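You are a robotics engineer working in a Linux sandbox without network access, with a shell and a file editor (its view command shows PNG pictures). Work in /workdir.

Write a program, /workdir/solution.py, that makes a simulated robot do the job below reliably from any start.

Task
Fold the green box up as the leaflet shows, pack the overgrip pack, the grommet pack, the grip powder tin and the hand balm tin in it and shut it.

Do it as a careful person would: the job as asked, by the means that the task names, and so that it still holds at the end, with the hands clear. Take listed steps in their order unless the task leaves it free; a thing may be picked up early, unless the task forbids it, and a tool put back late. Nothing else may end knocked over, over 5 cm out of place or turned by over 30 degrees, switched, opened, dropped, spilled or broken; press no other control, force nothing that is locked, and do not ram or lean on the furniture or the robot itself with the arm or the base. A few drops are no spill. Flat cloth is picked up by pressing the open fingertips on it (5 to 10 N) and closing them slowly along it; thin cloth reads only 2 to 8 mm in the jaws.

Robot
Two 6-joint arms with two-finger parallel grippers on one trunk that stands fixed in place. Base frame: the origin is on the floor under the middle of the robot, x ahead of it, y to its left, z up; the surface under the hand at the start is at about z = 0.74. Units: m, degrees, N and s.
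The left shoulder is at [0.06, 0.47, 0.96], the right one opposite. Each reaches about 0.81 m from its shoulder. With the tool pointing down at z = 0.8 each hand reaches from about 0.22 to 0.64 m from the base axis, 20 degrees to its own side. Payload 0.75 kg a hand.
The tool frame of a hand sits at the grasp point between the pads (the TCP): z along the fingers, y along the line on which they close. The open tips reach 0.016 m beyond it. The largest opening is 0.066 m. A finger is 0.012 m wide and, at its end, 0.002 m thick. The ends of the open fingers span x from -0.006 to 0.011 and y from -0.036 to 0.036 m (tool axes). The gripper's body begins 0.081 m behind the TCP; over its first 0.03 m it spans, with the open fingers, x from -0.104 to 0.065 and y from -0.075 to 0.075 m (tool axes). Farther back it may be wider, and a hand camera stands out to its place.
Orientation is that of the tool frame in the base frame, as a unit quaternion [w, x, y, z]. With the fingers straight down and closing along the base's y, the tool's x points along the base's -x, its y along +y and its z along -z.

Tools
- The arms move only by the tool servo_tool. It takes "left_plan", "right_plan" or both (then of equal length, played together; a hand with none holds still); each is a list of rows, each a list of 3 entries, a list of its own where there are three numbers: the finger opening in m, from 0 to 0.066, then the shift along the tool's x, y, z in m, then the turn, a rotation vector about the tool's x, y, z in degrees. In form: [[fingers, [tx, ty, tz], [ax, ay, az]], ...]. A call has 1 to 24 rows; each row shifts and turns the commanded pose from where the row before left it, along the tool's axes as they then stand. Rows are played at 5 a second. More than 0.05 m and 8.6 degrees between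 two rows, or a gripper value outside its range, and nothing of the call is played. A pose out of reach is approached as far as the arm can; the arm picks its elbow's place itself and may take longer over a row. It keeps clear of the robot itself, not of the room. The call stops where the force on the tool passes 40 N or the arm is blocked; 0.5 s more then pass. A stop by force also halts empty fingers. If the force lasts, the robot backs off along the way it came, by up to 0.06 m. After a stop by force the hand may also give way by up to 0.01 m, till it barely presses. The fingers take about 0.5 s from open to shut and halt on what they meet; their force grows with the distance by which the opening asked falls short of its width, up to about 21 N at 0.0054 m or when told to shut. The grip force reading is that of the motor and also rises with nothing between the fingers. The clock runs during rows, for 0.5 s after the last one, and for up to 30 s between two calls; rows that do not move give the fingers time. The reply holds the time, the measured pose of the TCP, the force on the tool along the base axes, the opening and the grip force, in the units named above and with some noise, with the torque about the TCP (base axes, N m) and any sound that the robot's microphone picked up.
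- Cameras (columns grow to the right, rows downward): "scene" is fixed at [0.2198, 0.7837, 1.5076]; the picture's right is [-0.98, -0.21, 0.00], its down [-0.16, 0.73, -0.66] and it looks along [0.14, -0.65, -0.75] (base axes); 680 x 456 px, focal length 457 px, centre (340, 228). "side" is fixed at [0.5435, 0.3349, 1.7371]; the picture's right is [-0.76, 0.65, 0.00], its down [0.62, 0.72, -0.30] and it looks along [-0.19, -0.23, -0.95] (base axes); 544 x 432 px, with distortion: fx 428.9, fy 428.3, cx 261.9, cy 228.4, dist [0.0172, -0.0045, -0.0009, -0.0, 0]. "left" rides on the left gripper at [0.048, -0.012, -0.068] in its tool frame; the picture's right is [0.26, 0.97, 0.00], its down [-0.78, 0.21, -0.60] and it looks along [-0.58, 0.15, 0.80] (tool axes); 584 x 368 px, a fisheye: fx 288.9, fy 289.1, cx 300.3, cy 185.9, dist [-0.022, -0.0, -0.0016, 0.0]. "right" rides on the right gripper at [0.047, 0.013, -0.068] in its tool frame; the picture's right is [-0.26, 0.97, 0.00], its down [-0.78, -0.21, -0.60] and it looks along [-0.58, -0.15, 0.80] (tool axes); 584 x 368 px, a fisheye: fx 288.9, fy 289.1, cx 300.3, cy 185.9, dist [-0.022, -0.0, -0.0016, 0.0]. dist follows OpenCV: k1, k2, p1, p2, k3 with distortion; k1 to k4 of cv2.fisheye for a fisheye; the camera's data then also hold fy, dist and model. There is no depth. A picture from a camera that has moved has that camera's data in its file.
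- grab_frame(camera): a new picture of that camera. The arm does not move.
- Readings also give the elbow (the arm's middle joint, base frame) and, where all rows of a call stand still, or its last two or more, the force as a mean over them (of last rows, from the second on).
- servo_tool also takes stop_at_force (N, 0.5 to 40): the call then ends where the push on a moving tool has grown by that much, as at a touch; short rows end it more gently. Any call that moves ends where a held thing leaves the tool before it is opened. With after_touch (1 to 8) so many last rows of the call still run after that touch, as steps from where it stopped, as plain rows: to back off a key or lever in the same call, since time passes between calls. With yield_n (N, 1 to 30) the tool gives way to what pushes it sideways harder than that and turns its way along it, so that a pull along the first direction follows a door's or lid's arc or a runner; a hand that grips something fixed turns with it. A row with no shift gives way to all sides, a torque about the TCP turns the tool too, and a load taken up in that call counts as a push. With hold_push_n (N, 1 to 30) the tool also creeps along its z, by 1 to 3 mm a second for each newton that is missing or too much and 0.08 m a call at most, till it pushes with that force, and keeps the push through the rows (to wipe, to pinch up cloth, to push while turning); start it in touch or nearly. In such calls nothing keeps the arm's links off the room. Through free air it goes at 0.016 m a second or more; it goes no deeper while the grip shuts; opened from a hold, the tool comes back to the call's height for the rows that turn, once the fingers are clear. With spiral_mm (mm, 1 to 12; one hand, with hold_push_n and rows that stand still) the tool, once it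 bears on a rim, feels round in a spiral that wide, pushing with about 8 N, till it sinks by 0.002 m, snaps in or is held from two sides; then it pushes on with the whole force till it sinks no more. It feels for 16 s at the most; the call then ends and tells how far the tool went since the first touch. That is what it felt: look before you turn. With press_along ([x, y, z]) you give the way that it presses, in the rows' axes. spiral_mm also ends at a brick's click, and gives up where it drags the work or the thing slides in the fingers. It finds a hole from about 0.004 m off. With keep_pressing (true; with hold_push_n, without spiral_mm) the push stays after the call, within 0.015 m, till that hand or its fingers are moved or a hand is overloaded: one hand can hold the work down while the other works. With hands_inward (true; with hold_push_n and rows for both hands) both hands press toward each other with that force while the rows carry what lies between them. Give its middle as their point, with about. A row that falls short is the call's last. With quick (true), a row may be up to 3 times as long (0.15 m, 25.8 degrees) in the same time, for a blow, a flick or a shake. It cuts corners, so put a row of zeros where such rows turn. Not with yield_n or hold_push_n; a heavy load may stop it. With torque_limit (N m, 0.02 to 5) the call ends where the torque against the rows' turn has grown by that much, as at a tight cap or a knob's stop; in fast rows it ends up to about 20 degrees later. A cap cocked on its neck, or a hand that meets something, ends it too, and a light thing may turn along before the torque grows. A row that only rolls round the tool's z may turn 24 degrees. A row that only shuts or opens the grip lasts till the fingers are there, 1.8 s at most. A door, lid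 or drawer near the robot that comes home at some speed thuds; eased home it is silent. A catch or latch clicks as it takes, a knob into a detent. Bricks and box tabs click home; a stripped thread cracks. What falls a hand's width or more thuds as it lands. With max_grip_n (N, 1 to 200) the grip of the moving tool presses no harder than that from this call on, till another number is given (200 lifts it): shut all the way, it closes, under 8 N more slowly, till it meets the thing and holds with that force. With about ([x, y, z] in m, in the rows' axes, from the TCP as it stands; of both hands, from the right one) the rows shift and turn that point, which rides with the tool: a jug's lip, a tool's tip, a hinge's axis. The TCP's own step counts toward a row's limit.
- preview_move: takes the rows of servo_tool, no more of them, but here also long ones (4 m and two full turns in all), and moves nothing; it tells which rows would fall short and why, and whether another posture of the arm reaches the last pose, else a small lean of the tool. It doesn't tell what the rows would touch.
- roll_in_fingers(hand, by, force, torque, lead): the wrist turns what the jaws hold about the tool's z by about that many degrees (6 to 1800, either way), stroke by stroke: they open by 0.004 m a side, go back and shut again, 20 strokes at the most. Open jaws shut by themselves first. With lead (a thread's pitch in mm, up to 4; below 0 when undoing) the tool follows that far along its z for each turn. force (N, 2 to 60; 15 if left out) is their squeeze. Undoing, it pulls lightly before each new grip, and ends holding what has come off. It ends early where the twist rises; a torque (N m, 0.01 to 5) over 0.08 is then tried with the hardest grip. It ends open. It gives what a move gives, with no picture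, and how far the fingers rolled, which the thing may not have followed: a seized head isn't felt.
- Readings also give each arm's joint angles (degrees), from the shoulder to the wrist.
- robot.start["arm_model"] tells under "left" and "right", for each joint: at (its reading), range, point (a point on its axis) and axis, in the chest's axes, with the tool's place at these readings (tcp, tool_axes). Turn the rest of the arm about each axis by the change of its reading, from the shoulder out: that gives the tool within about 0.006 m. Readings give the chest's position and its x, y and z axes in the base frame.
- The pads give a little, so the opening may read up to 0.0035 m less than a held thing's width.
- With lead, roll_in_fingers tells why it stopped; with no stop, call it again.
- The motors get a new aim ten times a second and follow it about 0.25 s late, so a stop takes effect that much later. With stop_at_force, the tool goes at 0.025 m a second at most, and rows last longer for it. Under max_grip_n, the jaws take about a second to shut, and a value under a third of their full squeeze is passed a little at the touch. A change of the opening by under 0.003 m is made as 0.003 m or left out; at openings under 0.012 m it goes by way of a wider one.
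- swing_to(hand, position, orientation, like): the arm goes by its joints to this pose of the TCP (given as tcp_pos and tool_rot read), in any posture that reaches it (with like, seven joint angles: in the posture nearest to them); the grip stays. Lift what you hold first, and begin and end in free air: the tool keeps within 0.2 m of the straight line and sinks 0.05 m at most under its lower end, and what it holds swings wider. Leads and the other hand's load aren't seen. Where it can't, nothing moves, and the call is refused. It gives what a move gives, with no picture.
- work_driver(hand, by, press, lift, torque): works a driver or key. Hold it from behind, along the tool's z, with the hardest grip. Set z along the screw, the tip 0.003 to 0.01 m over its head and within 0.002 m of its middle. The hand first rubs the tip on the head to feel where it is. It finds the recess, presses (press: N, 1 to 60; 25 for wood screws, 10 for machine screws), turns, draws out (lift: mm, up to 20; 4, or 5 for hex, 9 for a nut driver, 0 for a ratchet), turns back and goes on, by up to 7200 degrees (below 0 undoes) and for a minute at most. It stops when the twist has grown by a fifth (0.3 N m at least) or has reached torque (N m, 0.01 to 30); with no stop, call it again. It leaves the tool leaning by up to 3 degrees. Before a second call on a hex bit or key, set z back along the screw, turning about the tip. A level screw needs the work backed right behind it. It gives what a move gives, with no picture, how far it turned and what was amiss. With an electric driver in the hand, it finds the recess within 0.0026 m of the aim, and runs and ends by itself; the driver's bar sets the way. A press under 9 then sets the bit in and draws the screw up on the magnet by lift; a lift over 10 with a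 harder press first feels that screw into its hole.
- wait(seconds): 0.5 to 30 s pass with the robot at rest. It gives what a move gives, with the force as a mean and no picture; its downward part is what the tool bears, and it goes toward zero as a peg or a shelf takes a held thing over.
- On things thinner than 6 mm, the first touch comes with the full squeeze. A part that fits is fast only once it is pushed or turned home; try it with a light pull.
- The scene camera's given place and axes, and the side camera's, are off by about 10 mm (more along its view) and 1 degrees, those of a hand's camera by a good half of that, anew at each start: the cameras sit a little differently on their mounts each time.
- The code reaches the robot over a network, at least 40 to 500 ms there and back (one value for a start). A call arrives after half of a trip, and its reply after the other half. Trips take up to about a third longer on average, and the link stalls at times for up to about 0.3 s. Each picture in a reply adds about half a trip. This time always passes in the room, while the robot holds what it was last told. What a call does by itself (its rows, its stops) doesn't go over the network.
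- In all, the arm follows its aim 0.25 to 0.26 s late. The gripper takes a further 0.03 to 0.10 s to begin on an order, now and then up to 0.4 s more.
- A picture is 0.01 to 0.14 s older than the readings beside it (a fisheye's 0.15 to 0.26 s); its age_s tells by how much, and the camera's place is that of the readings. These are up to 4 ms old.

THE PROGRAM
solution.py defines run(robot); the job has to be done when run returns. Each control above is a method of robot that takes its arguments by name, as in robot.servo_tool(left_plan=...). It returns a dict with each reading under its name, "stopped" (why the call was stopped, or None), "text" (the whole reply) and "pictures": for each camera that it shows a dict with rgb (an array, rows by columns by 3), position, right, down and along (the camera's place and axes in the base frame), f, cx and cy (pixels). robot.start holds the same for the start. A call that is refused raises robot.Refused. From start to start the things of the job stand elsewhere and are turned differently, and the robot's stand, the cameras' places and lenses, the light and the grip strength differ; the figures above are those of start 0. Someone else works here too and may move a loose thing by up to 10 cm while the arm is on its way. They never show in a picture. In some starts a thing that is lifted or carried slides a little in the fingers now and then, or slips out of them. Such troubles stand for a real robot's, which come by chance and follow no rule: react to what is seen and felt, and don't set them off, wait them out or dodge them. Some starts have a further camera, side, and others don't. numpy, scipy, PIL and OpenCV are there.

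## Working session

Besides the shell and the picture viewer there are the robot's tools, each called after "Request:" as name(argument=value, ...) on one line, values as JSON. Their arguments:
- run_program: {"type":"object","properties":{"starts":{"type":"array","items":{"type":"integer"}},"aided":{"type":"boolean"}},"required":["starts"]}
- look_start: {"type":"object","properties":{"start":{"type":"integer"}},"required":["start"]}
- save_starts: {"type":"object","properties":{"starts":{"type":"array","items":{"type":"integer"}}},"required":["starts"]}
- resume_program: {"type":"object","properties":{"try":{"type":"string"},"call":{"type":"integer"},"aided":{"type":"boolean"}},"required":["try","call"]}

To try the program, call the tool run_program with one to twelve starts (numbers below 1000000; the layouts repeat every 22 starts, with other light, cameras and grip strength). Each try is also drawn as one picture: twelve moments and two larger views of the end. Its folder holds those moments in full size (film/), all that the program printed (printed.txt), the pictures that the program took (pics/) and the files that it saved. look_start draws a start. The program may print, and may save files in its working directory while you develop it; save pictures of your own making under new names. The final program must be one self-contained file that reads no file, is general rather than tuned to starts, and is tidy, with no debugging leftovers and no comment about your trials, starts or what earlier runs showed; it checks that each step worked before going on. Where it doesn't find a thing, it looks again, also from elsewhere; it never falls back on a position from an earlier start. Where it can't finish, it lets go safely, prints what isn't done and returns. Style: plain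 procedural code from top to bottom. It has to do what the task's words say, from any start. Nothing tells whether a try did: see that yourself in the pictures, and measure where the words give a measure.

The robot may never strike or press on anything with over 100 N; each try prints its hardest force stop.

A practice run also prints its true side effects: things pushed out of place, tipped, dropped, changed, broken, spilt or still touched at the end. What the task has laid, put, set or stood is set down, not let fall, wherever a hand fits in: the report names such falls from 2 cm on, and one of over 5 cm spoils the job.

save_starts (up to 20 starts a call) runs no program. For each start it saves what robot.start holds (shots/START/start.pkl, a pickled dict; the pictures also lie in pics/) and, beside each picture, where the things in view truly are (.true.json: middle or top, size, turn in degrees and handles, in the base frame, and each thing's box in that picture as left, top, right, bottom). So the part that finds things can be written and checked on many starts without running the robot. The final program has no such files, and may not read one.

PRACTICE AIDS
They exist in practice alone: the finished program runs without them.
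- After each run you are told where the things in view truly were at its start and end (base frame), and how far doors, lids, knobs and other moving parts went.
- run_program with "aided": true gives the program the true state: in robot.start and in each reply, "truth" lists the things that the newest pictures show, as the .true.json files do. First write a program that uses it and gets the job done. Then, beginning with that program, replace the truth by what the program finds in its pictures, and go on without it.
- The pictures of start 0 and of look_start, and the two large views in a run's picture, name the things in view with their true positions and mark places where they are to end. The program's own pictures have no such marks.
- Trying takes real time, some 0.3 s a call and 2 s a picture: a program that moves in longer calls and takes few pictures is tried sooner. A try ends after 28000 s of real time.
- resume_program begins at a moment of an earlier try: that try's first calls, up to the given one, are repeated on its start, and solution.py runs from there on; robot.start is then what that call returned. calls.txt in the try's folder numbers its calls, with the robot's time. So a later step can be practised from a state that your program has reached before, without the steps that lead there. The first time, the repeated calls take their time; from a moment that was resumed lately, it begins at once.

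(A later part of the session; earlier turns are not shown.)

View /workdir/v/scene0.png

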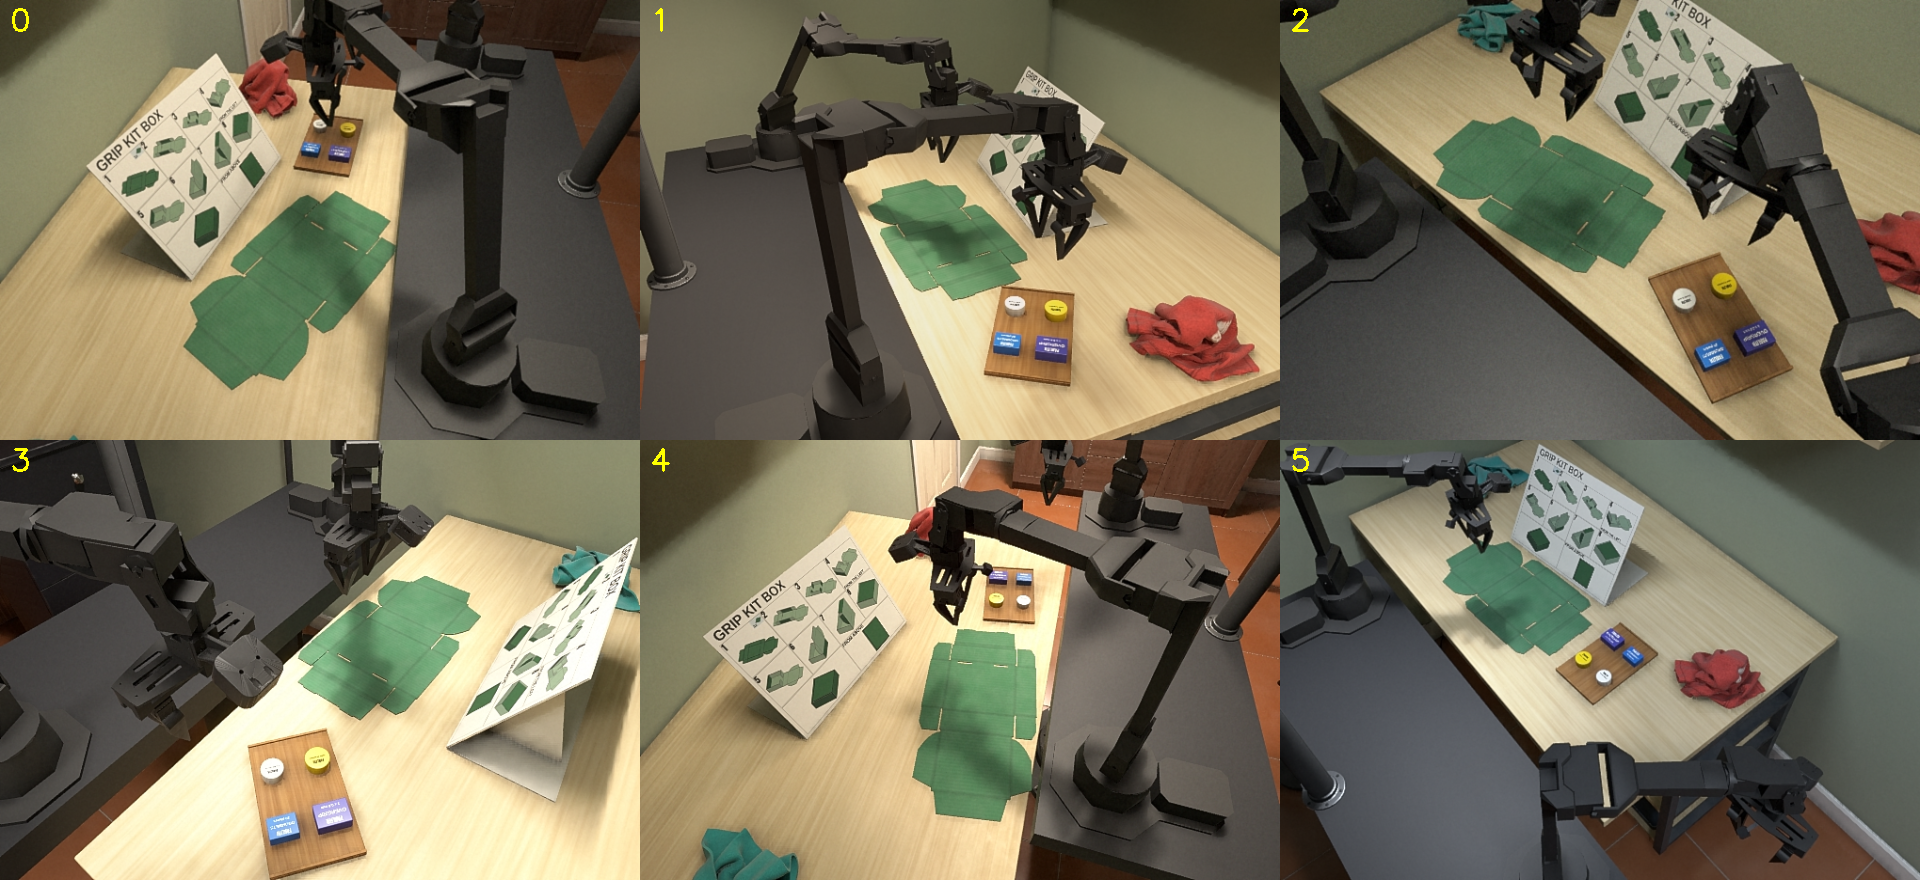

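View /workdir/v/scene1.png

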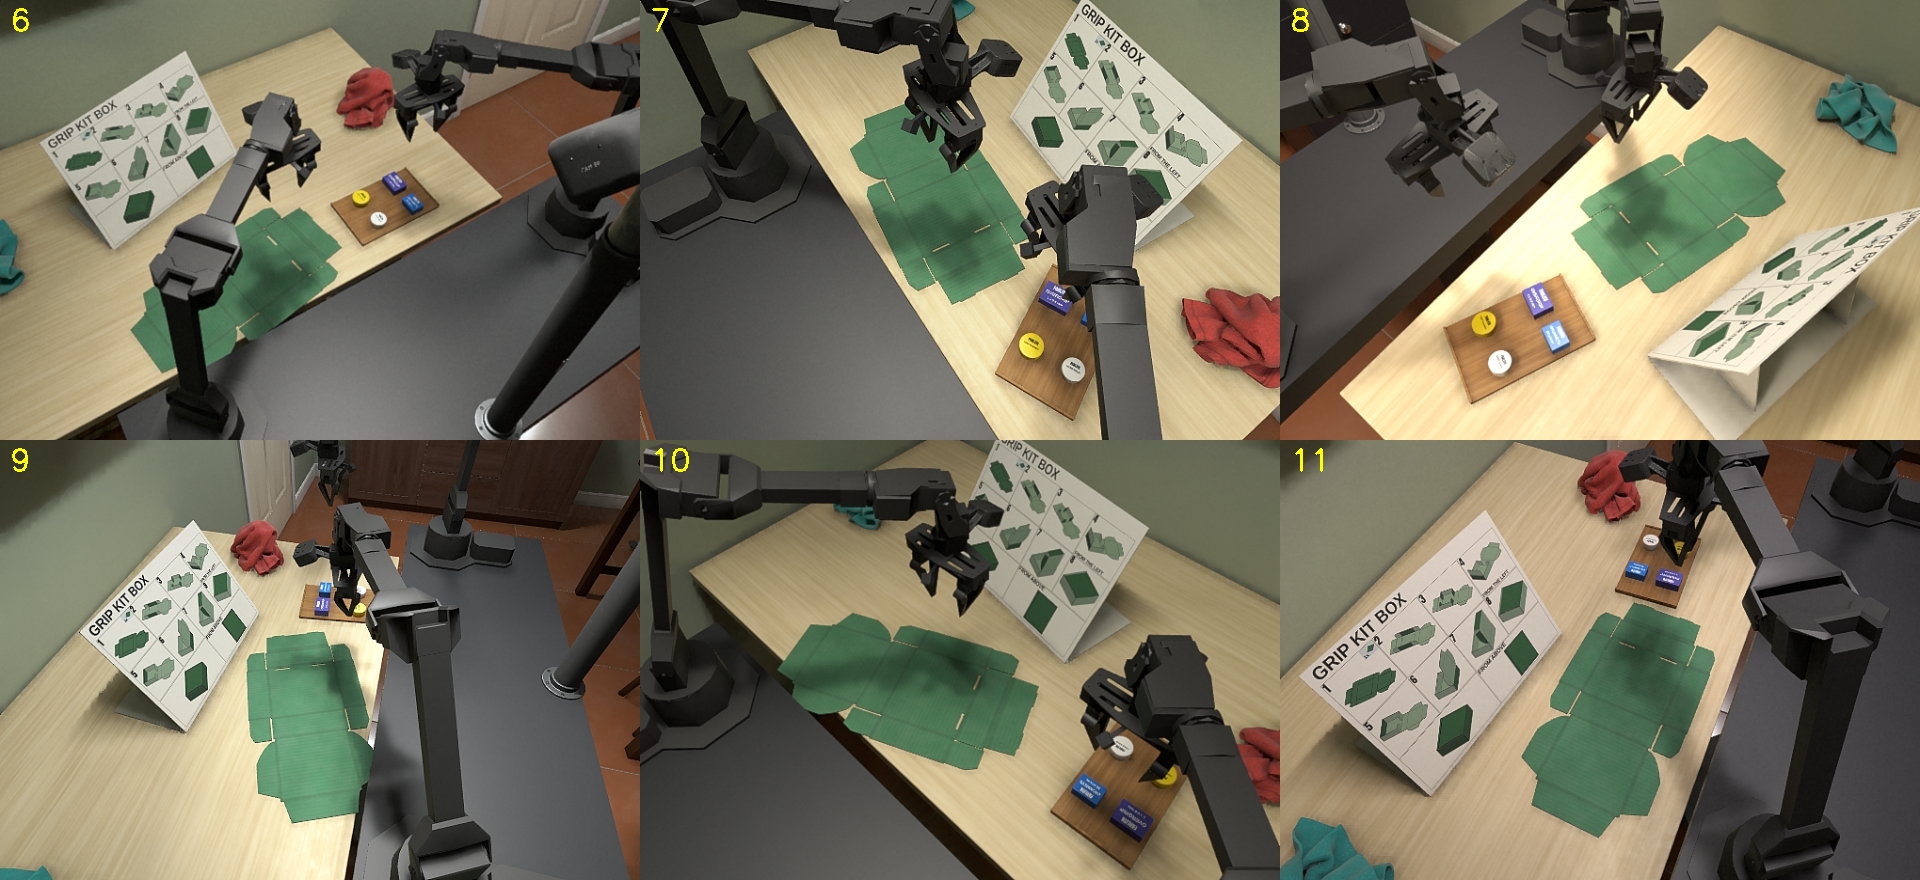

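View /workdir/v/scene2.png

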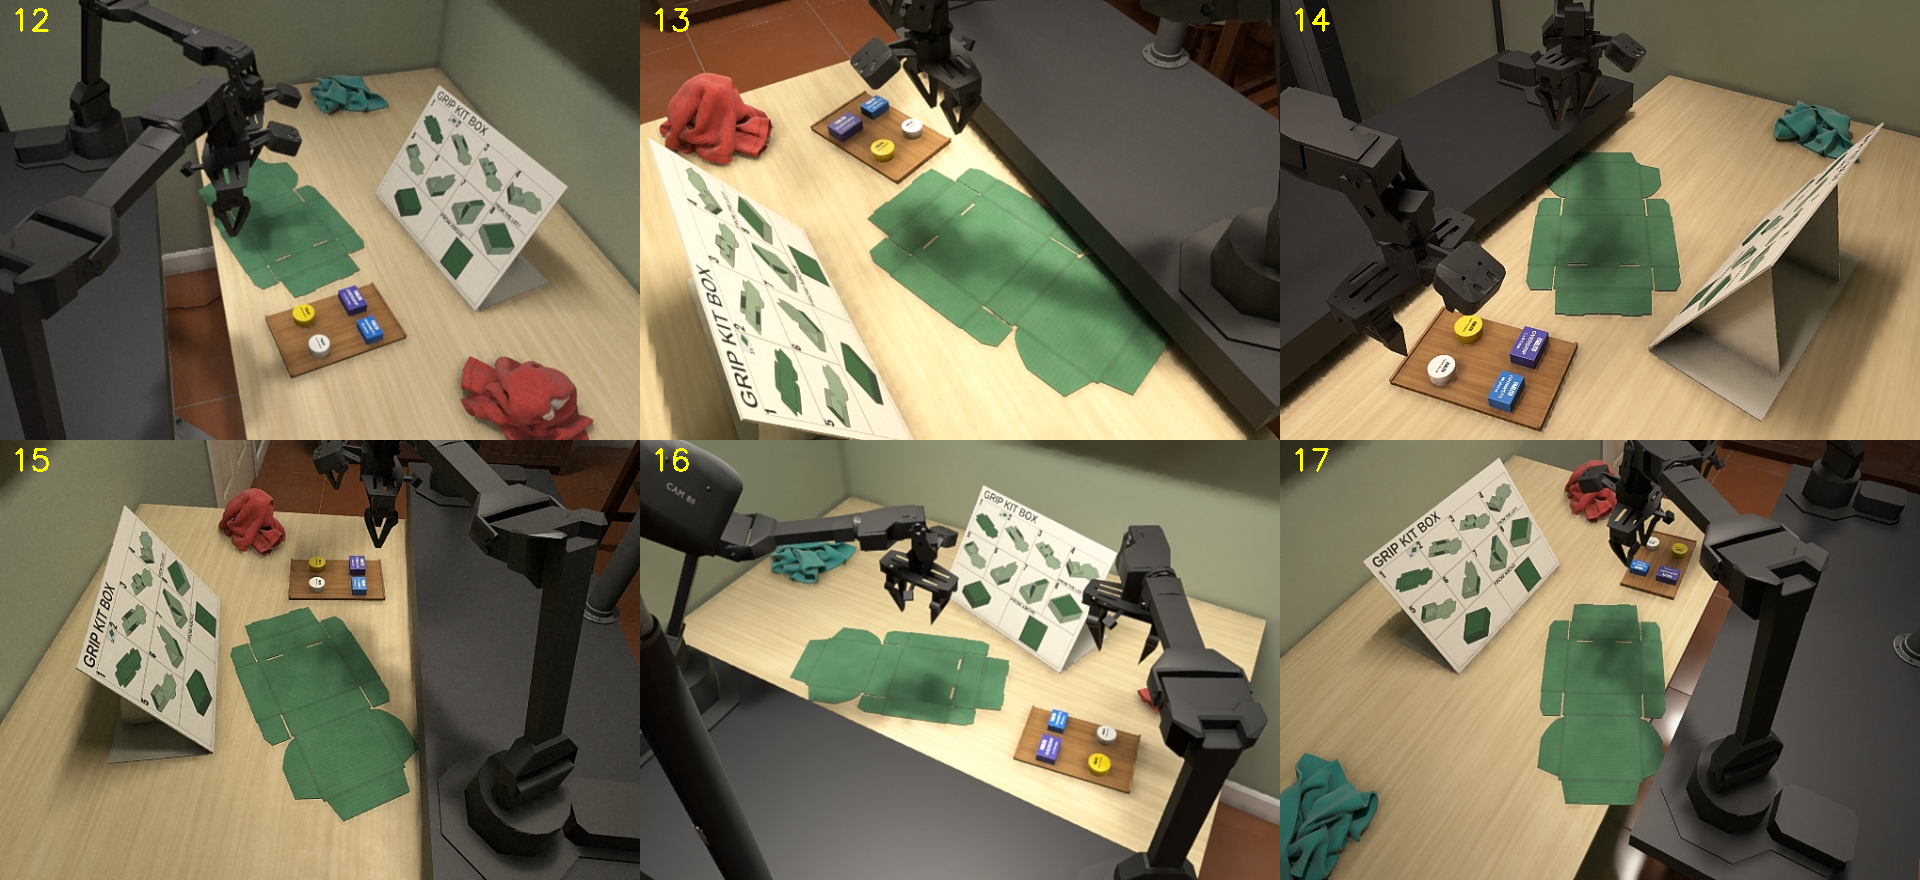

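View /workdir/v/scene3.png

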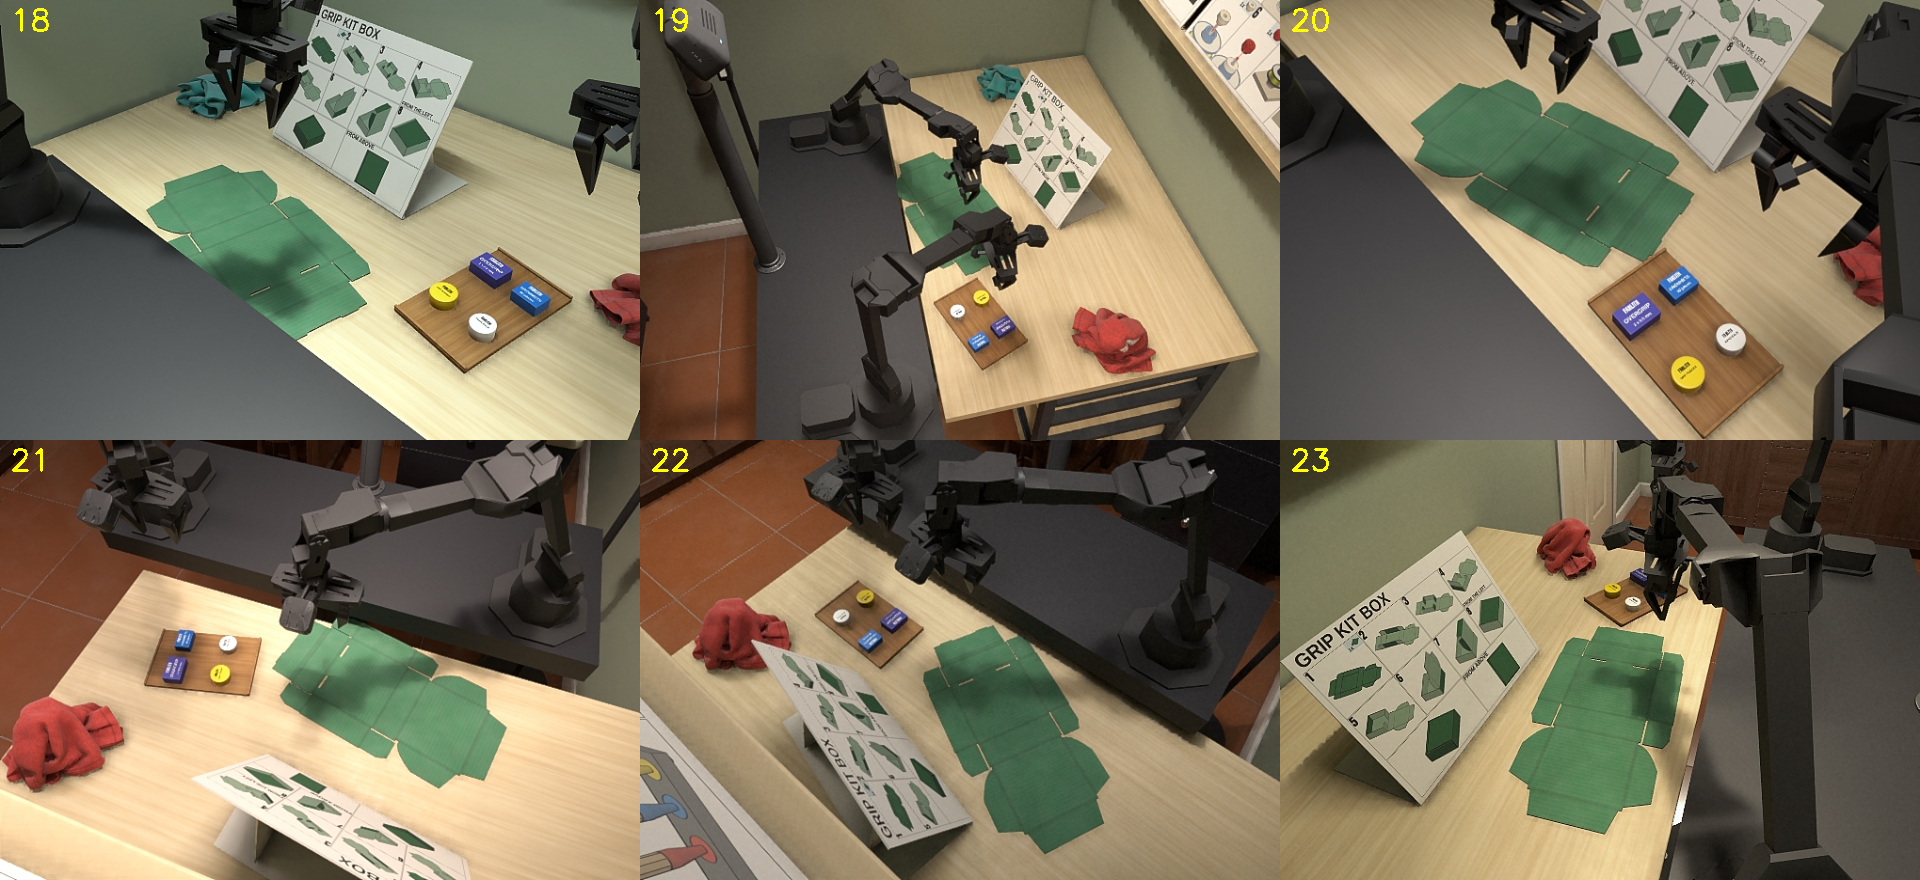

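```bash
cd /workdir; cat > solution.py <<'E'
import numpy as np, pickle, time
from scipy.spatial.transform import Rotation as Ro
def R_of(q): return Ro.from_quat([q[1],q[2],q[3],q[0]]).as_matrix()
DOWN=np.diag([-1.,1,-1])
def rot(ax,d): return Ro.from_rotvec(np.array(ax,float)/np.linalg.norm(ax)*np.radians(d)).as_matrix()
def run(robot):
    s=robot.start
    print(s.get('truth'))
    cmd={h:[np.array(s[h+'_tcp_pos']),R_of(s[h+'_tool_rot'])] for h in('left','right')}
    def go(h,p,R,g=0.066):
        p0,R0=cmd[h]; p=np.array(p,float)
        rv=Ro.from_matrix(R0.T@R).as_rotvec()
        n=int(max(np.linalg.norm(p-p0)/0.03,np.degrees(np.linalg.norm(rv))/8))+1
        rows=[];Rc=R0
        for i in range(n):
            rows.append([g,list(Rc.T@(p-p0)/n),list(np.degrees(rv)/n)]); Rc=Rc@Ro.from_rotvec(rv/n).as_matrix()
        t=time.time()
        r=robot.servo_tool(**{h+'_plan':rows})
        cmd[h]=[p,R]
        print('go',p,'got',r[h+'_tcp_pos'],'rot err',np.degrees(Ro.from_matrix(R.T@R_of(r[h+'_tool_rot'])).as_rotvec()),r['stopped'],list(r['pictures']),time.time()-t,r['t'])
        return r
    c=np.array([0.64,0.123,0.873]); Z=rot([0,0,1],-12)
    n=Z@np.array([-0.81,0,0.59]); u=Z@np.array([0.59,0,0.81]); l=Z@np.array([0,1,0])
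    R=Z@rot([0,1,0],-20)@DOWN
    first=True
    for b in (0.10,0.02,-0.04):
        for a in (0.12,0.0,-0.14):
            cam=c+n*0.15+u*b+l*a
            r=go('left',cam-R@np.array([0.048,-0.012,-0.068]),R)
            if first: print(r['text']); print(r.keys()); first=False
            t=time.time(); r=robot.grab_frame(camera='left'); print(time.time()-t, r.keys())
    print(r['text'])
    print(r.get('truth'))
E
```

```text
(no output)
```

Request:
run_program(starts=[0], aided=true)

```text
start 0: the program ran to its end; ended at 19 s after 18 calls; force stops 0; side effects: none; picture: runs/003_start0/film.png
truly, at the start (base frame, m): green box middle [0.35, 0.233, 0.741], turned -27.0 degrees; overgrip pack middle [0.346, -0.09, 0.758], turned -2.0 degrees; green box inside top [0.35, 0.234, 0.743], turned -27.0 degrees; grommet pack middle [0.426, -0.092, 0.758], turned -2.0 degrees; grip powder tin middle [0.342, -0.195, 0.758], turned -2.0 degrees; hand balm tin middle [0.422, -0.197, 0.758], turned -2.0 degrees; goods board middle [0.383, -0.146, 0.746], turned -2.0 degrees; green box front wall middle [0.303, 0.141, 0.741], turned to -0.0 degrees (shut 90.0, open 0.0); green box wall top middle [0.289, 0.114, 0.741], turned to -0.0 degrees (shut 90.0, open 0.0); green box right front ear middle [0.404, 0.09, 0.741], turned to -0.0 degrees (shut 90.0, open 0.0); green box inner wall middle [0.276, 0.088, 0.741], turned to -0.0 degrees (shut 90.0, open 0.0); green box right side middle [0.451, 0.182, 0.741], turned to -0.0 degrees (shut 90.0, open 0.0); green box left front ear middle [0.202, 0.193, 0.741], turned to -0.0 degrees (shut 90.0, open 0.0); green box left side middle [0.249, 0.284, 0.741], turned to -0.0 degrees (shut 90.0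, open 0.0); box leaflet middle [0.64, 0.123, 0.873], turned -102.0 degrees; green box back wall middle [0.396, 0.325, 0.741], turned to -0.0 degrees (shut 90.0, open 0.0)
truly, at the end (base frame, m): green box middle [0.35, 0.233, 0.741], turned -27.0 degrees; overgrip pack middle [0.346, -0.09, 0.758], turned -2.0 degrees; green box inside top [0.35, 0.234, 0.743], turned -27.0 degrees; grommet pack middle [0.426, -0.092, 0.758], turned -2.0 degrees; grip powder tin middle [0.342, -0.195, 0.758], turned -2.0 degrees; hand balm tin middle [0.422, -0.197, 0.758], turned -2.0 degrees; green box right back ear middle [0.497, 0.273, 0.741], turned to 0.0 degrees (shut 90.0, open 0.0); box leaflet middle [0.64, 0.123, 0.873], turned -102.0 degrees; green box right side middle [0.451, 0.182, 0.741], turned to -0.0 degrees (shut 90.0, open 0.0); green box right lid wing middle [0.533, 0.369, 0.741], turned to 0.0 degrees (shut 90.0, open 0.0); green box back wall middle [0.396, 0.325, 0.741], turned to -0.0 degrees (shut 90.0, open 0.0); green box right front ear middle [0.404, 0.09, 0.741], turned to -0.0 degrees (shut 90.0, open 0.0); green box lid middle [0.441, 0.412, 0.741], turned to 0.0 degrees (shut 90.0, open 0.0); goods board middle [0.383, -0.146, 0.746], turned -2.0 degrees; green box front wall middle [0.303, 0.141, 0.741], turned to -0.0 degrees (shut 90.0, open 0.0); green box lid flap middle [0.483, 0.496, 0.741], turned to 0.0 degrees (shut 90.0, open 0.0)
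truly, parts that move: green box front wall turns from 90 (shut) to 0 (open) degrees: -0 at the start, -0 to -0 on the way, -0 at the end; green box wall top turns from 90 (shut) to 0 (open) degrees: -0 at the start, -0 to -0 on the way, -0 at the end; green box right front ear turns from 90 (shut) to 0 (open) degrees: -0 at the start, -0 to -0 on the way, -0 at the end; green box inner wall turns from 90 (shut) to 0 (open) degrees: -0 at the start, -0 to -0 on the way, -0 at the end; green box right side turns from 90 (shut) to 0 (open) degrees: -0 at the start, -0 to -0 on the way, -0 at the end; green box left front ear turns from 90 (shut) to 0 (open) degrees: -0 at the start, -0 to -0 on the way, -0 at the end; green box left side turns from 90 (shut) to 0 (open) degrees: -0 at the start, -0 to -0 on the way, -0 at the end; green box back wall turns from 90 (shut) to 0 (open) degrees: -0 at the start, -0 to -0 on the way, -0 at the end
6, 0.04, 0.021], 'yaw': -2.0, 'tilt': 0, 'foot_top_z': [0.748, 0.769]}, {'name': 'green box inside', 'top': [0.35, 0.234, 0.743], 'size': [0.146, 0.116], 'yaw': -27.0}, {'name': 'grommet pack', 'centre': [0.426, -0.092, 0.758], 'size': [0.047, 0.035, 0.02], 'yaw': -2.0, 'tilt': 0, 'foot_top_z': [0.748, 0.768]}, {'name': 'grip powder tin', 'centre': [0.342, -0.195, 0.758], 'size': [0.044, 0.044, 0.02], 'yaw': -2.0, 'tilt': 0, 'foot_top_z': [0.748, 0.768]}, {'name': 'hand balm tin', 'centre': [0.422, -0.197, 0.758], 'size': [0.04, 0.04, 0.02], 'yaw': -2.0, 'tilt': 0, 'foot_top_z': [0.748, 0.768]}, {'name': 'green box right back ear', 'centre': [0.497, 0.273, 0.741], 'handles': [[0.503, 0.295, 0.741]], 'moves': 'turns', 'axis': [0.89, -0.45, 0.0], 'pivot': [0.484, 0.247, 0.741], 'now': 0.0, 'shut_open': [90.0, 0.0]}, {'name': 'box leaflet',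 'centre': [0.64, 0.123, 0.873], 'size': [0.42, 0.193, 0.265], 'yaw': -102.0, 'tilt': 0, 'foot_top_z': [0.74, 1.005]}, {'name': 'green box right side', 'centre': [0.451, 0.182, 0.741], 'moves': 'turns', 'axis': [-0.45, -0.89, 0.0], 'pivot': [0.427, 0.194, 0.741], 'now': -0.0, 'shut_open': [90.0, 0.0]}, {'name': 'green box right lid wing', 'centre': [0.533, 0.369, 0.741], 'handles': [[0.554, 0.373, 0.741]], 'moves': 'turns', 'axis': [-0.45, -0.89, 0.0], 'pivot': [0.514, 0.375, 0.741], 'now': 0.0, 'shut_open': [90.0, 0.0]}, {'name': 'green box back wall', 'centre': [0.396, 0.325, 0.741], 'moves': 'turns', 'axis': [0.89, -0.45, 0.0], 'pivot': [0.384, 0.301, 0.741], 'now': -0.0, 'shut_open': [90.0, 0.0]}, {'name': 'green box right front ear', 'centre': [0.404, 0.09, 0.741], 'handles': [[0.39, 0.072, 0.741]], 'moves': 'turns', 'axis': [-0.89, 0.45, 0.0], 'pivot': [0.418, 0.116, 0.741], 'now': -0.0, 'shut_open': [90.0, 0.0]}, {'name': 'green box lid', 'centre': [0.441, 0.412, 0.741], 'moves': 'turns', 'axis': [0.89, -0.45, 0.0], 'pivot': [0.408, 0.348, 0.741], 'now': 0.0, 'shut_open': [90.0, 0.0]}, {'name': 'goods board', 'centre': [0.383, -0.146, 0.746], 'size': [0.15, 0.24, 0.012], 'yaw': -2.0, 'tilt': 0, 'foot_top_z': [0.74, 0.752]}, {'name': 'green box front wall', 'centre': [0.303, 0.141, 0.741], 'moves': 'turns', 'axis': [-0.89, 0.45, 0.0], 'pivot': [0.315, 0.165, 0.741], 'now': -0.0, 'shut_open': [90.0, 0.0]}, {'name': 'green box lid flap', 'centre': [0.483, 0.496, 0.741], 'handles': [[0.49, 0.509, 0.741]], 'moves': 'turns', 'axis': [0.89, -0.45, 0.0], 'pivot': [0.473, 0.476, 0.741], 'now': 0.0, 'shut_open': [90.0, 0.0]}]
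```

```bash
cd /workdir; ls -R runs | head -80; grep -v "^\[{" runs/003_start0/printed.txt | cut -c1-400; cat runs/003_start0/calls.txt | cut -c1-200
```

```text
runs:
003_start0

runs/003_start0:
calls.txt
film
film.png
pics
printed.txt
solution.py

runs/003_start0/film:
00_0s.png
01_0s.png
02_5s.png
03_5s.png
04_5s.png
05_12s.png
06_12s.png
07_18s.png
08_18s.png
09_18s.png
10_19s.png
11_19s.png

runs/003_start0/pics:
000_left.json
000_left.png
000_right.json
000_right.png
000_scene.json
000_scene.png
000_side.json
000_side.png
002_left.json
002_left.png
004_left.json
004_left.png
007_left.json
007_left.png
009_left.json
009_left.png
011_left.json
011_left.png
014_left.json
014_left.png
016_left.json
016_left.png
018_left.json
018_left.png
021_left.json
021_left.png
go [0.67317885 0.25089658 0.99501787] got [0.6276, 0.2307, 0.9962] rot err [ 0.06735937  3.66073531 -1.70528782] None [] 2.025831937789917 3.1
t: 3.1
left_tcp_pos: [0.6276, 0.2307, 0.9962]
left_tool_rot: [0.141, 0.089, 0.986, -0.018]
left_contact_force: [-4.0, 1.0, -0.1]
left_torque: [0.23, 0.27, 0.1]
left_opening: 0.0659
left_finger_force: 0.0
left_joint angles: [23.9, 55.7, 0.0, 13.2, -3.2, 95.2, 12.8]
left_elbow: [0.3169, 0.3561, 1.0799]
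left hand out of reach, approached as far as the arm can: row 12 (row 12: the arm is stretched; short by 0.02 m and 1.0 degrees)
right_tcp_pos: [0.3253, -0.1373, 1.0316]
right_tool_rot: [-0.005, -0.001, 1.0, -0.003]
right_contact_force: [2.9, 5.1, 3.9]
right_torque: [-0.36, 0.19, 0.01]
right_opening: 0.0659
right_finger_force: 0.1
right_joint angles: [51.3, 13.5, 0.0, 77.7, 0.2, 89.5, 51.2]
right_elbow: [0.1398, -0.3701, 1.238]
left joints allow a turn about the tool's z of: [180.0, -160.0]
chest position: [-0.0001, 0.0001, 0.9599]
chest axes: [[1.0, 0.0, 0.0], [0.0, 1.0, 0.0], [0.0, 0.0, 1.0]]
dict_keys(['stopped', 'text', 't', 'left_tcp_pos', 'left_tool_rot', 'left_contact_force', 'left_torque', 'left_opening', 'left_finger_force', 'left_joint angles', 'left_elbow', 'left hand out of reach, approached as far as the arm can', 'right_tcp_pos', 'right_tool_rot', 'right_contact_force', 'right_torque', 'right_opening', 'right_finger_force', 'right_joint angles', 'right_elbow', "left joints 
0.691802978515625 dict_keys(['stopped', 'text', 'taken', 'truth', 'pictures'])
go [0.64822944 0.13351886 0.99501787] got [0.6278, 0.2227, 0.9943] rot err [ 0.23497369  3.05671321 -1.72298179] None [] 0.6422436237335205 4.3
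0.5929176807403564 dict_keys(['stopped', 'text', 'taken', 'truth', 'pictures'])
go [ 0.61912181 -0.0034218   0.99501787] got [0.6238, 0.2145, 0.9949] rot err [ 0.34722466  3.04485438 -1.7427415 ] None [] 0.6279032230377197 5.4
0.6350822448730469 dict_keys(['stopped', 'text', 'taken', 'truth', 'pictures'])
go [0.62701028 0.26071001 0.93021787] got [0.6194, 0.4749, 0.9143] rot err [ 1.12620136  4.24492555 -2.01954795] None [] 1.7070183753967285 8.4
0.5805275440216064 dict_keys(['stopped', 'text', 'taken', 'truth', 'pictures'])
go [0.60206088 0.1433323  0.93021787] got [0.598, 0.3604, 0.9156] rot err [ 0.60868182  4.53182722 -1.81312195] None [] 0.9526231288909912 10.1
0.6235437393188477 dict_keys(['stopped', 'text', 'taken', 'truth', 'pictures'])
go [0.57295324 0.00639163 0.93021787] got [0.572, 0.2236, 0.9384] rot err [ 0.37101817  2.33791555 -1.85072152] None [] 1.0391595363616943 12.1
0.6201567649841309 dict_keys(['stopped', 'text', 'taken', 'truth', 'pictures'])
go [0.59238385 0.26807008 0.88161787] got [0.5838, 0.4805, 0.882] rot err [ 0.80810139  3.11013058 -1.82412262] None [] 1.4788694381713867 14.8
0.5825276374816895 dict_keys(['stopped', 'text', 'taken', 'truth', 'pictures'])
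go [0.56743445 0.15069237 0.88161787] got [0.5604, 0.3665, 0.8722] rot err [ 0.56517907  4.30437956 -1.92082832] None [] 0.9498510360717773 16.5
0.6263563632965088 dict_keys(['stopped', 'text', 'taken', 'truth', 'pictures'])
go [0.53832682 0.01375171 0.88161787] got [0.5365, 0.2296, 0.8925] rot err [ 0.48327643  2.32606668 -1.87047808] None [] 1.1188724040985107 18.4
0.6895499229431152 dict_keys(['stopped', 'text', 'taken', 'truth', 'pictures'])
taken
1 3.1 s servo_tool
2 3.3 s grab_frame
3 4.3 s servo_tool
4 4.4 s grab_frame
5 5.4 s servo_tool
6 5.5 s grab_frame
7 8.4 s servo_tool
8 8.6 s grab_frame
9 10.1 s servo_tool
10 10.3 s grab_frame
11 12.1 s servo_tool
12 12.2 s grab_frame
13 14.8 s servo_tool
14 14.9 s grab_frame
15 16.5 s servo_tool
16 16.7 s grab_frame
17 18.4 s servo_tool
18 18.6 s grab_frame
```

```bash
cd /workdir; cat > mont.py <<'E'
import cv2,sys,numpy as np
# mont.py out cols scale files... ; prefix r: rotates by 180
out,cols,sc=sys.argv[1],int(sys.argv[2]),float(sys.argv[3])
ims=[]
for f in sys.argv[4:]:
    im=cv2.imread(f)
    if ('left' in f or 'right' in f) : im=im[::-1,::-1].copy()
    im=cv2.resize(im,None,fx=sc,fy=sc,interpolation=cv2.INTER_CUBIC if sc>1 else cv2.INTER_AREA)
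    cv2.putText(im,f.split('/')[-1][:-4],(5,18),0,0.55,(0,255,255),1); ims.append(im)
H=max(i.shape[0] for i in ims);W=max(i.shape[1] for i in ims)
rows=(len(ims)+cols-1)//cols
M=np.zeros((rows*H,cols*W,3),np.uint8)
for k,i in enumerate(ims): M[k//cols*H:k//cols*H+i.shape[0],k%cols*W:k%cols*W+i.shape[1]]=i
cv2.imwrite(out,M)
E
python3 mont.py v/m.png 3 1 runs/003_start0/pics/0{02,04,07,09,11,14,16,18,21}_left.png
```

```text
(no output)
```

View /workdir/v/m.png

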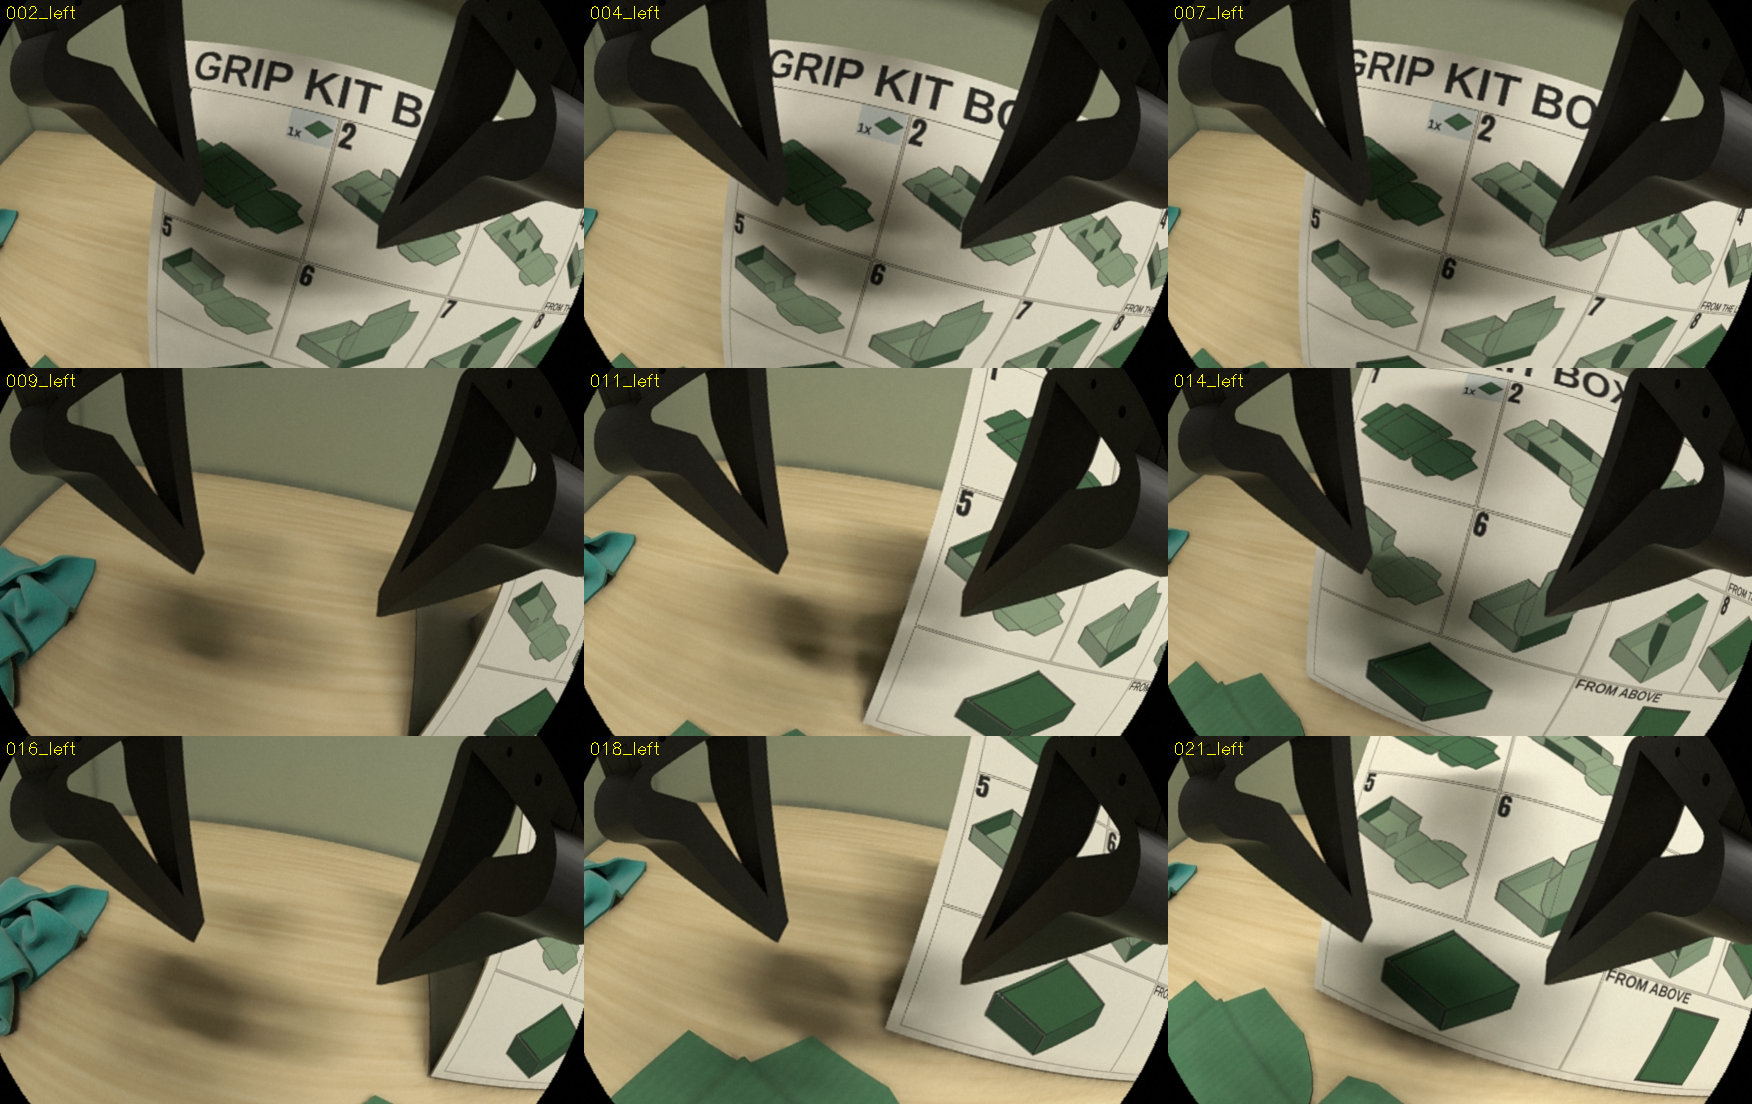

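```bash
cd /workdir; mkdir -p dev; cat > dev/base.py <<'E'
import numpy as np, pickle, time, cv2
from scipy.spatial.transform import Rotation as Ro
np.set_printoptions(precision=4,suppress=True,linewidth=200)
def R_of(q): return Ro.from_quat([q[1],q[2],q[3],q[0]]).as_matrix()
DOWN=np.diag([-1.,1,-1])
def rot(ax,d): return Ro.from_rotvec(np.array(ax,float)/np.linalg.norm(ax)*np.radians(d)).as_matrix()
X,Y,Z=np.eye(3)
def rv(R): return np.degrees(Ro.from_matrix(R).as_rotvec())
SH={'left':np.array([0.06,0.47,0.96]),'right':np.array([0.06,-0.47,0.96])}
L1,L2,L3,OFF=0.3058,0.300,0.1997,11.22
def ik(h,p,R):
    w=np.array(p)-L3*R[:,2]-SH[h]
    az=np.degrees(np.arctan2(w[1],w[0])); d=np.linalg.norm(w)
    if d>L1+L2-1e-4: return None
    el=np.degrees(np.arccos(w[2]/d))
    a=np.degrees(np.arccos((L1*L1+d*d-L2*L2)/(2*L1*d))); b=np.degrees(np.arccos((L2*L2+d*d-L1*L1)/(2*L2*d)))
    F=rot(Z,az)@rot(Y,el+b)
    e=Ro.from_matrix(F.T@R).as_euler('ZYZ',degrees=True)
    return np.array([az,el-a-OFF,a+b+OFF,e[0],e[1],e[2]])
def fk(h,q):
    A=rot(Z,q[0]); F=A@rot(Y,q[1]+q[2]); R=F@rot(Z,q[3])@rot(Y,q[4])@rot(Z,q[5])
    return SH[h]+A@rot(Y,q[1]+OFF)@Z*L1+F@Z*L2+R@Z*L3,R
def q_of(h,j):
    s=-1 if h=='left' else 1
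    return np.array([s*j[0],j[1],j[3],s*j[4],j[5],s*j[6]])
E
cat > t1.py <<'E'
exec(open('dev/base.py').read())
for s in (0,5,9):
  d=pickle.load(open(f'shots/{s}/start.pkl','rb'))
  for h in ('left','right'):
    p=d[h+'_tcp_pos'];R=R_of(d[h+'_tool_rot'])
    print(ik(h,p,R),q_of(h,d[h+'_joint angles']))
print(ik('left',[0.6276, 0.2307, 0.9962],R_of([0.141, 0.089, 0.986, -0.018])),fk('left',q_of('left',[23.9, 55.7, 0.0, 13.2, -3.2, 95.2, 12.8])))
E
python3 t1.py
cat > dev/e2.py <<'E'
def run(robot):
    s=robot.start
    cmd={h:[np.array(s[h+'_tcp_pos']),R_of(s[h+'_tool_rot'])] for h in('left','right')}
    log=[]
    def go(h,p,R,g=0.066,v=0.03,**k):
        p0,R0=cmd[h]; p=np.array(p,float)
        q=ik(h,p,R)
        if q is None or q[1]>69 or q[2]<20: print('unreachable',p,q); return
        w=rv(R0.T@R)
        n=int(max(np.linalg.norm(p-p0)/v,np.linalg.norm(w)/8))+1
        rows=[];Rc=R0
        for i in range(n):
            rows.append([g,list(Rc.T@(p-p0)/n),list(w/n)]); Rc=Rc@Ro.from_rotvec(np.radians(w)/n).as_matrix()
        r=robot.servo_tool(**{h+'_plan':rows},**k)
        cmd[h]=[p,R]
        print('go',h,p,'err',1000*(r[h+'_tcp_pos']-p),'rot',rv(R_of(r[h+'_tool_rot'])@R.T).round(1),'dq',(q_of(h,r[h+'_joint angles'])-q).round(1),'F',r[h+'_contact_force'],r['stopped'],r['t'])
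        return r
    def shot(h,r):
        r=robot.wait(seconds=0.5)
        g=robot.grab_frame(camera=h); log.append((h,{k:v for k,v in r.items() if k!='pictures'},g['pictures'][h],g.get('truth')))
    for i in range(3): r=go('left',*cmd['left'])
    print(r.keys())
    print(robot.preview_move(left_plan=[[0.066,[0,0,0],[0,0,0]]]))
    print(robot.preview_move(left_plan=[[0.066,[-0.5,0,0],[0,0,0]]]))
    go('right',[0.3,-0.35,1.05],DOWN)
    for p,R in [([0.40,0.25,0.98],rot(Y,30)@DOWN),([0.36,0.1,0.98],rot(Y,30)@DOWN),([0.36,0.25,0.88],rot(Y,30)@DOWN),([0.40,0.25,0.86],DOWN),([0.33,0.15,0.84],DOWN),([0.44,0.15,0.84],DOWN),([0.3,0.0,0.84],DOWN),
                ([0.44,-0.05,0.84],rot(Z,-50)@rot(Y,-25)@DOWN),([0.37,0.1,0.9],rot(Z,-90)@DOWN),([0.37,-0.03,0.86],rot(Z,-90)@rot(Y,-10)@DOWN),([0.37,0.1,0.9],rot(Z,45)@DOWN),([0.37,0.1,0.95],rot(Z,90)@DOWN),([0.37,0.2,0.85],rot(Z,90)@DOWN),
                ([0.48,0.15,0.93],rot(Z,-30)@rot(Y,-25)@DOWN),([0.52,0.05,0.96],rot(Z,-20)@rot(Y,-30)@DOWN),([0.3,0.4,1.05],DOWN)]:
        r=go('left',p,R)
        if r: shot('left',r)
    for p,R in [([0.33,-0.1,0.98],rot(Y,25)@DOWN),([0.40,-0.1,0.86],DOWN),([0.37,-0.05,0.9],rot(Z,90)@DOWN),([0.37,0.05,0.9],rot(Z,60)@rot(Y,-20)@DOWN),([0.37,0.05,0.9],rot(Z,60)@rot(Y,-25)@rot(Z,-90)@DOWN),([0.52,-0.05,0.97],rot(Z,10)@rot(Y,-30)@DOWN),([0.56,-0.1,0.96],rot(Z,10)@rot(Y,-35)@DOWN),([0.3,-0.35,1.05],DOWN)]:
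        r=go('right',p,R)
        if r: shot('right',r)
    shot('scene',r); shot('side',r)
    go('left',[0.35,0.5,0.80],DOWN,0)
    for z in np.arange(0.78,0.735,-0.003):
        r=go('left',[0.35,0.5,z],DOWN,0)
        if r['stopped']: break
    shot('left',r)
    go('left',[0.35,0.5,0.80],DOWN,0)
    shot('left',r)
    for i in range(12): go('left',[0.35+0.001*i,0.5,0.80],DOWN,0)
    for i in range(12): go('left',[0.361,0.5+0.001*i,0.80],DOWN,0)
    for i in range(12): go('left',[0.361,0.511-0.001*i,0.80],DOWN,0)
    pickle.dump(log,open('log.pkl','wb'))
    print(' '*3000)
E
cat dev/base.py dev/e2.py > solution.py
```

```text
[-52.7143  21.0604  66.428   -0.0176  93.2451 -52.7152] [-52.8  21.   66.5  -0.   93.2 -52.7]
[51.3426 13.4519 77.7121  0.1426 89.3909 51.2258] [51.3 13.5 77.6  0.2 89.5 51.2]
[-39.7126   3.7914  84.4464   0.1331  92.3195 -39.7078] [-39.7   3.8  84.4  -0.   92.4 -39.6]
[-34.9439   3.0313  97.6164  -0.112   81.5113 -34.9253] [-35.    3.   97.7   0.   81.5 -35. ]
[-65.0922  42.3014  47.0727  -0.0222  91.3943 -65.0926] [-65.1  42.4  47.   -0.   91.5 -65. ]
[ 11.8422  -0.0952 101.7617   0.0049  78.9178  11.7266] [ 11.8  -0.1 101.8   0.   79.   11.6]
[-23.8993  54.4295  15.7453   3.2134  93.7873 -12.9197] (array([0.6275, 0.2307, 0.9961]), array([[-0.9449,  0.1813,  0.2725],
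       [ 0.1714,  0.9834, -0.0599],
       [-0.2788, -0.0099, -0.9603]]))
```

Request:
run_program(starts=[1], aided=true)

```text
start 1: the program ran to its end; ended at 149 s after 137 calls; force stops 1, the hardest at 52 N; side effects: none; picture: runs/004_start1/film.png
truly, at the start (base frame, m): green box middle [0.375, 0.03, 0.741], turned 4.0 degrees; overgrip pack middle [0.418, -0.375, 0.758], turned 148.0 degrees; green box inside top [0.374, 0.032, 0.743], turned 4.0 degrees; grommet pack middle [0.35, -0.332, 0.758], turned 148.0 degrees; grip powder tin middle [0.475, -0.287, 0.758], turned 148.0 degrees; hand balm tin middle [0.407, -0.244, 0.758], turned 148.0 degrees; green box left side middle [0.262, 0.022, 0.741], turned to -0.0 degrees (shut 90.0, open 0.0); green box front wall middle [0.382, -0.073, 0.741], turned to -0.0 degrees (shut 90.0, open 0.0); green box back wall middle [0.367, 0.133, 0.741], turned to -0.0 degrees (shut 90.0, open 0.0); goods board middle [0.415, -0.308, 0.746], turned 148.0 degrees; green box wall top middle [0.384, -0.103, 0.741], turned to -0.0 degrees (shut 90.0, open 0.0); green box left front ear middle [0.269, -0.08, 0.741], turned to -0.0 degrees (shut 90.0, open 0.0); green box right side middle [0.487, 0.038, 0.741], turned to -0.0 degrees (shut 90.0, open 0.0); green box left back ear middle [0.255, 0.125, 0.741], turned to 0.0 degrees (shut 90.0, open 0.0); green box inner wall middle [0.386, -0.132, 0.741], turned to -0.0 degrees (shut 90.0, open 0.0); green box right front ear middle [0.494, -0.064, 0.741], turned to -0.0 degrees (shut 90.0, open 0.0)
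truly, at the end (base frame, m): green box middle [0.375, 0.03, 0.741], turned 4.0 degrees; overgrip pack middle [0.418, -0.375, 0.758], turned 148.0 degrees; green box inside top [0.374, 0.032, 0.743], turned 4.0 degrees; grommet pack middle [0.35, -0.332, 0.758], turned 148.0 degrees; grip powder tin middle [0.475, -0.287, 0.758], turned 148.0 degrees; hand balm tin middle [0.407, -0.244, 0.758], turned 148.0 degrees; green box lid flap middle [0.354, 0.324, 0.741], turned to 0.0 degrees (shut 90.0, open 0.0); green box lid middle [0.361, 0.231, 0.741], turned to 0.0 degrees (shut 90.0, open 0.0); green box right lid wing middle [0.462, 0.241, 0.741], turned to 0.0 degrees (shut 90.0, open 0.0); green box left lid wing middle [0.258, 0.227, 0.741], turned to 0.0 degrees (shut 90.0, open 0.0); goods board middle [0.415, -0.308, 0.746], turned 148.0 degrees; towel middle [0.655, 0.679, 0.762], its own corners [[0.564, 0.662, 0.744], [0.618, 0.728, 0.744], [0.604, 0.763, 0.753], [0.784, 0.588, 0.75]], 25% lying open; green box back wall middle [0.367, 0.133, 0.741], turned to -0.0 degrees (shut 90.0, open 0.0); green box right back ear middle [0.48, 0.14, 0.741], turned to 0.0 degrees (shut 90.0, open 0.0); green box inner wall middle [0.386, -0.132, 0.741], turned to -0.0 degrees (shut 90.0, open 0.0); green box left back ear middle [0.255, 0.125, 0.741], turned to 0.0 degrees (shut 90.0, open 0.0)
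truly, parts that move: green box left side turns from 90 (shut) to 0 (open) degrees: -0 at the start, -0 to -0 on the way, -0 at the end; green box front wall turns from 90 (shut) to 0 (open) degrees: -0 at the start, -0 to -0 on the way, -0 at the end; green box back wall turns from 90 (shut) to 0 (open) degrees: -0 at the start, -0 to -0 on the way, -0 at the end; green box wall top turns from 90 (shut) to 0 (open) degrees: -0 at the start, -0 to -0 on the way, -0 at the end; green box left front ear turns from 90 (shut) to 0 (open) degrees: -0 at the start, -0 to -0 on the way, -0 at the end; green box right side turns from 90 (shut) to 0 (open) degrees: -0 at the start, -0 to -0 on the way, -0 at the end; green box left back ear turns from 90 (shut) to 0 (open) degrees: 0 at the start, 0 to 0 on the way, 0 at the end; green box inner wall turns from 90 (shut) to 0 (open) degrees: -0 at the start, -0 to -0 on the way, -0 at the end
```

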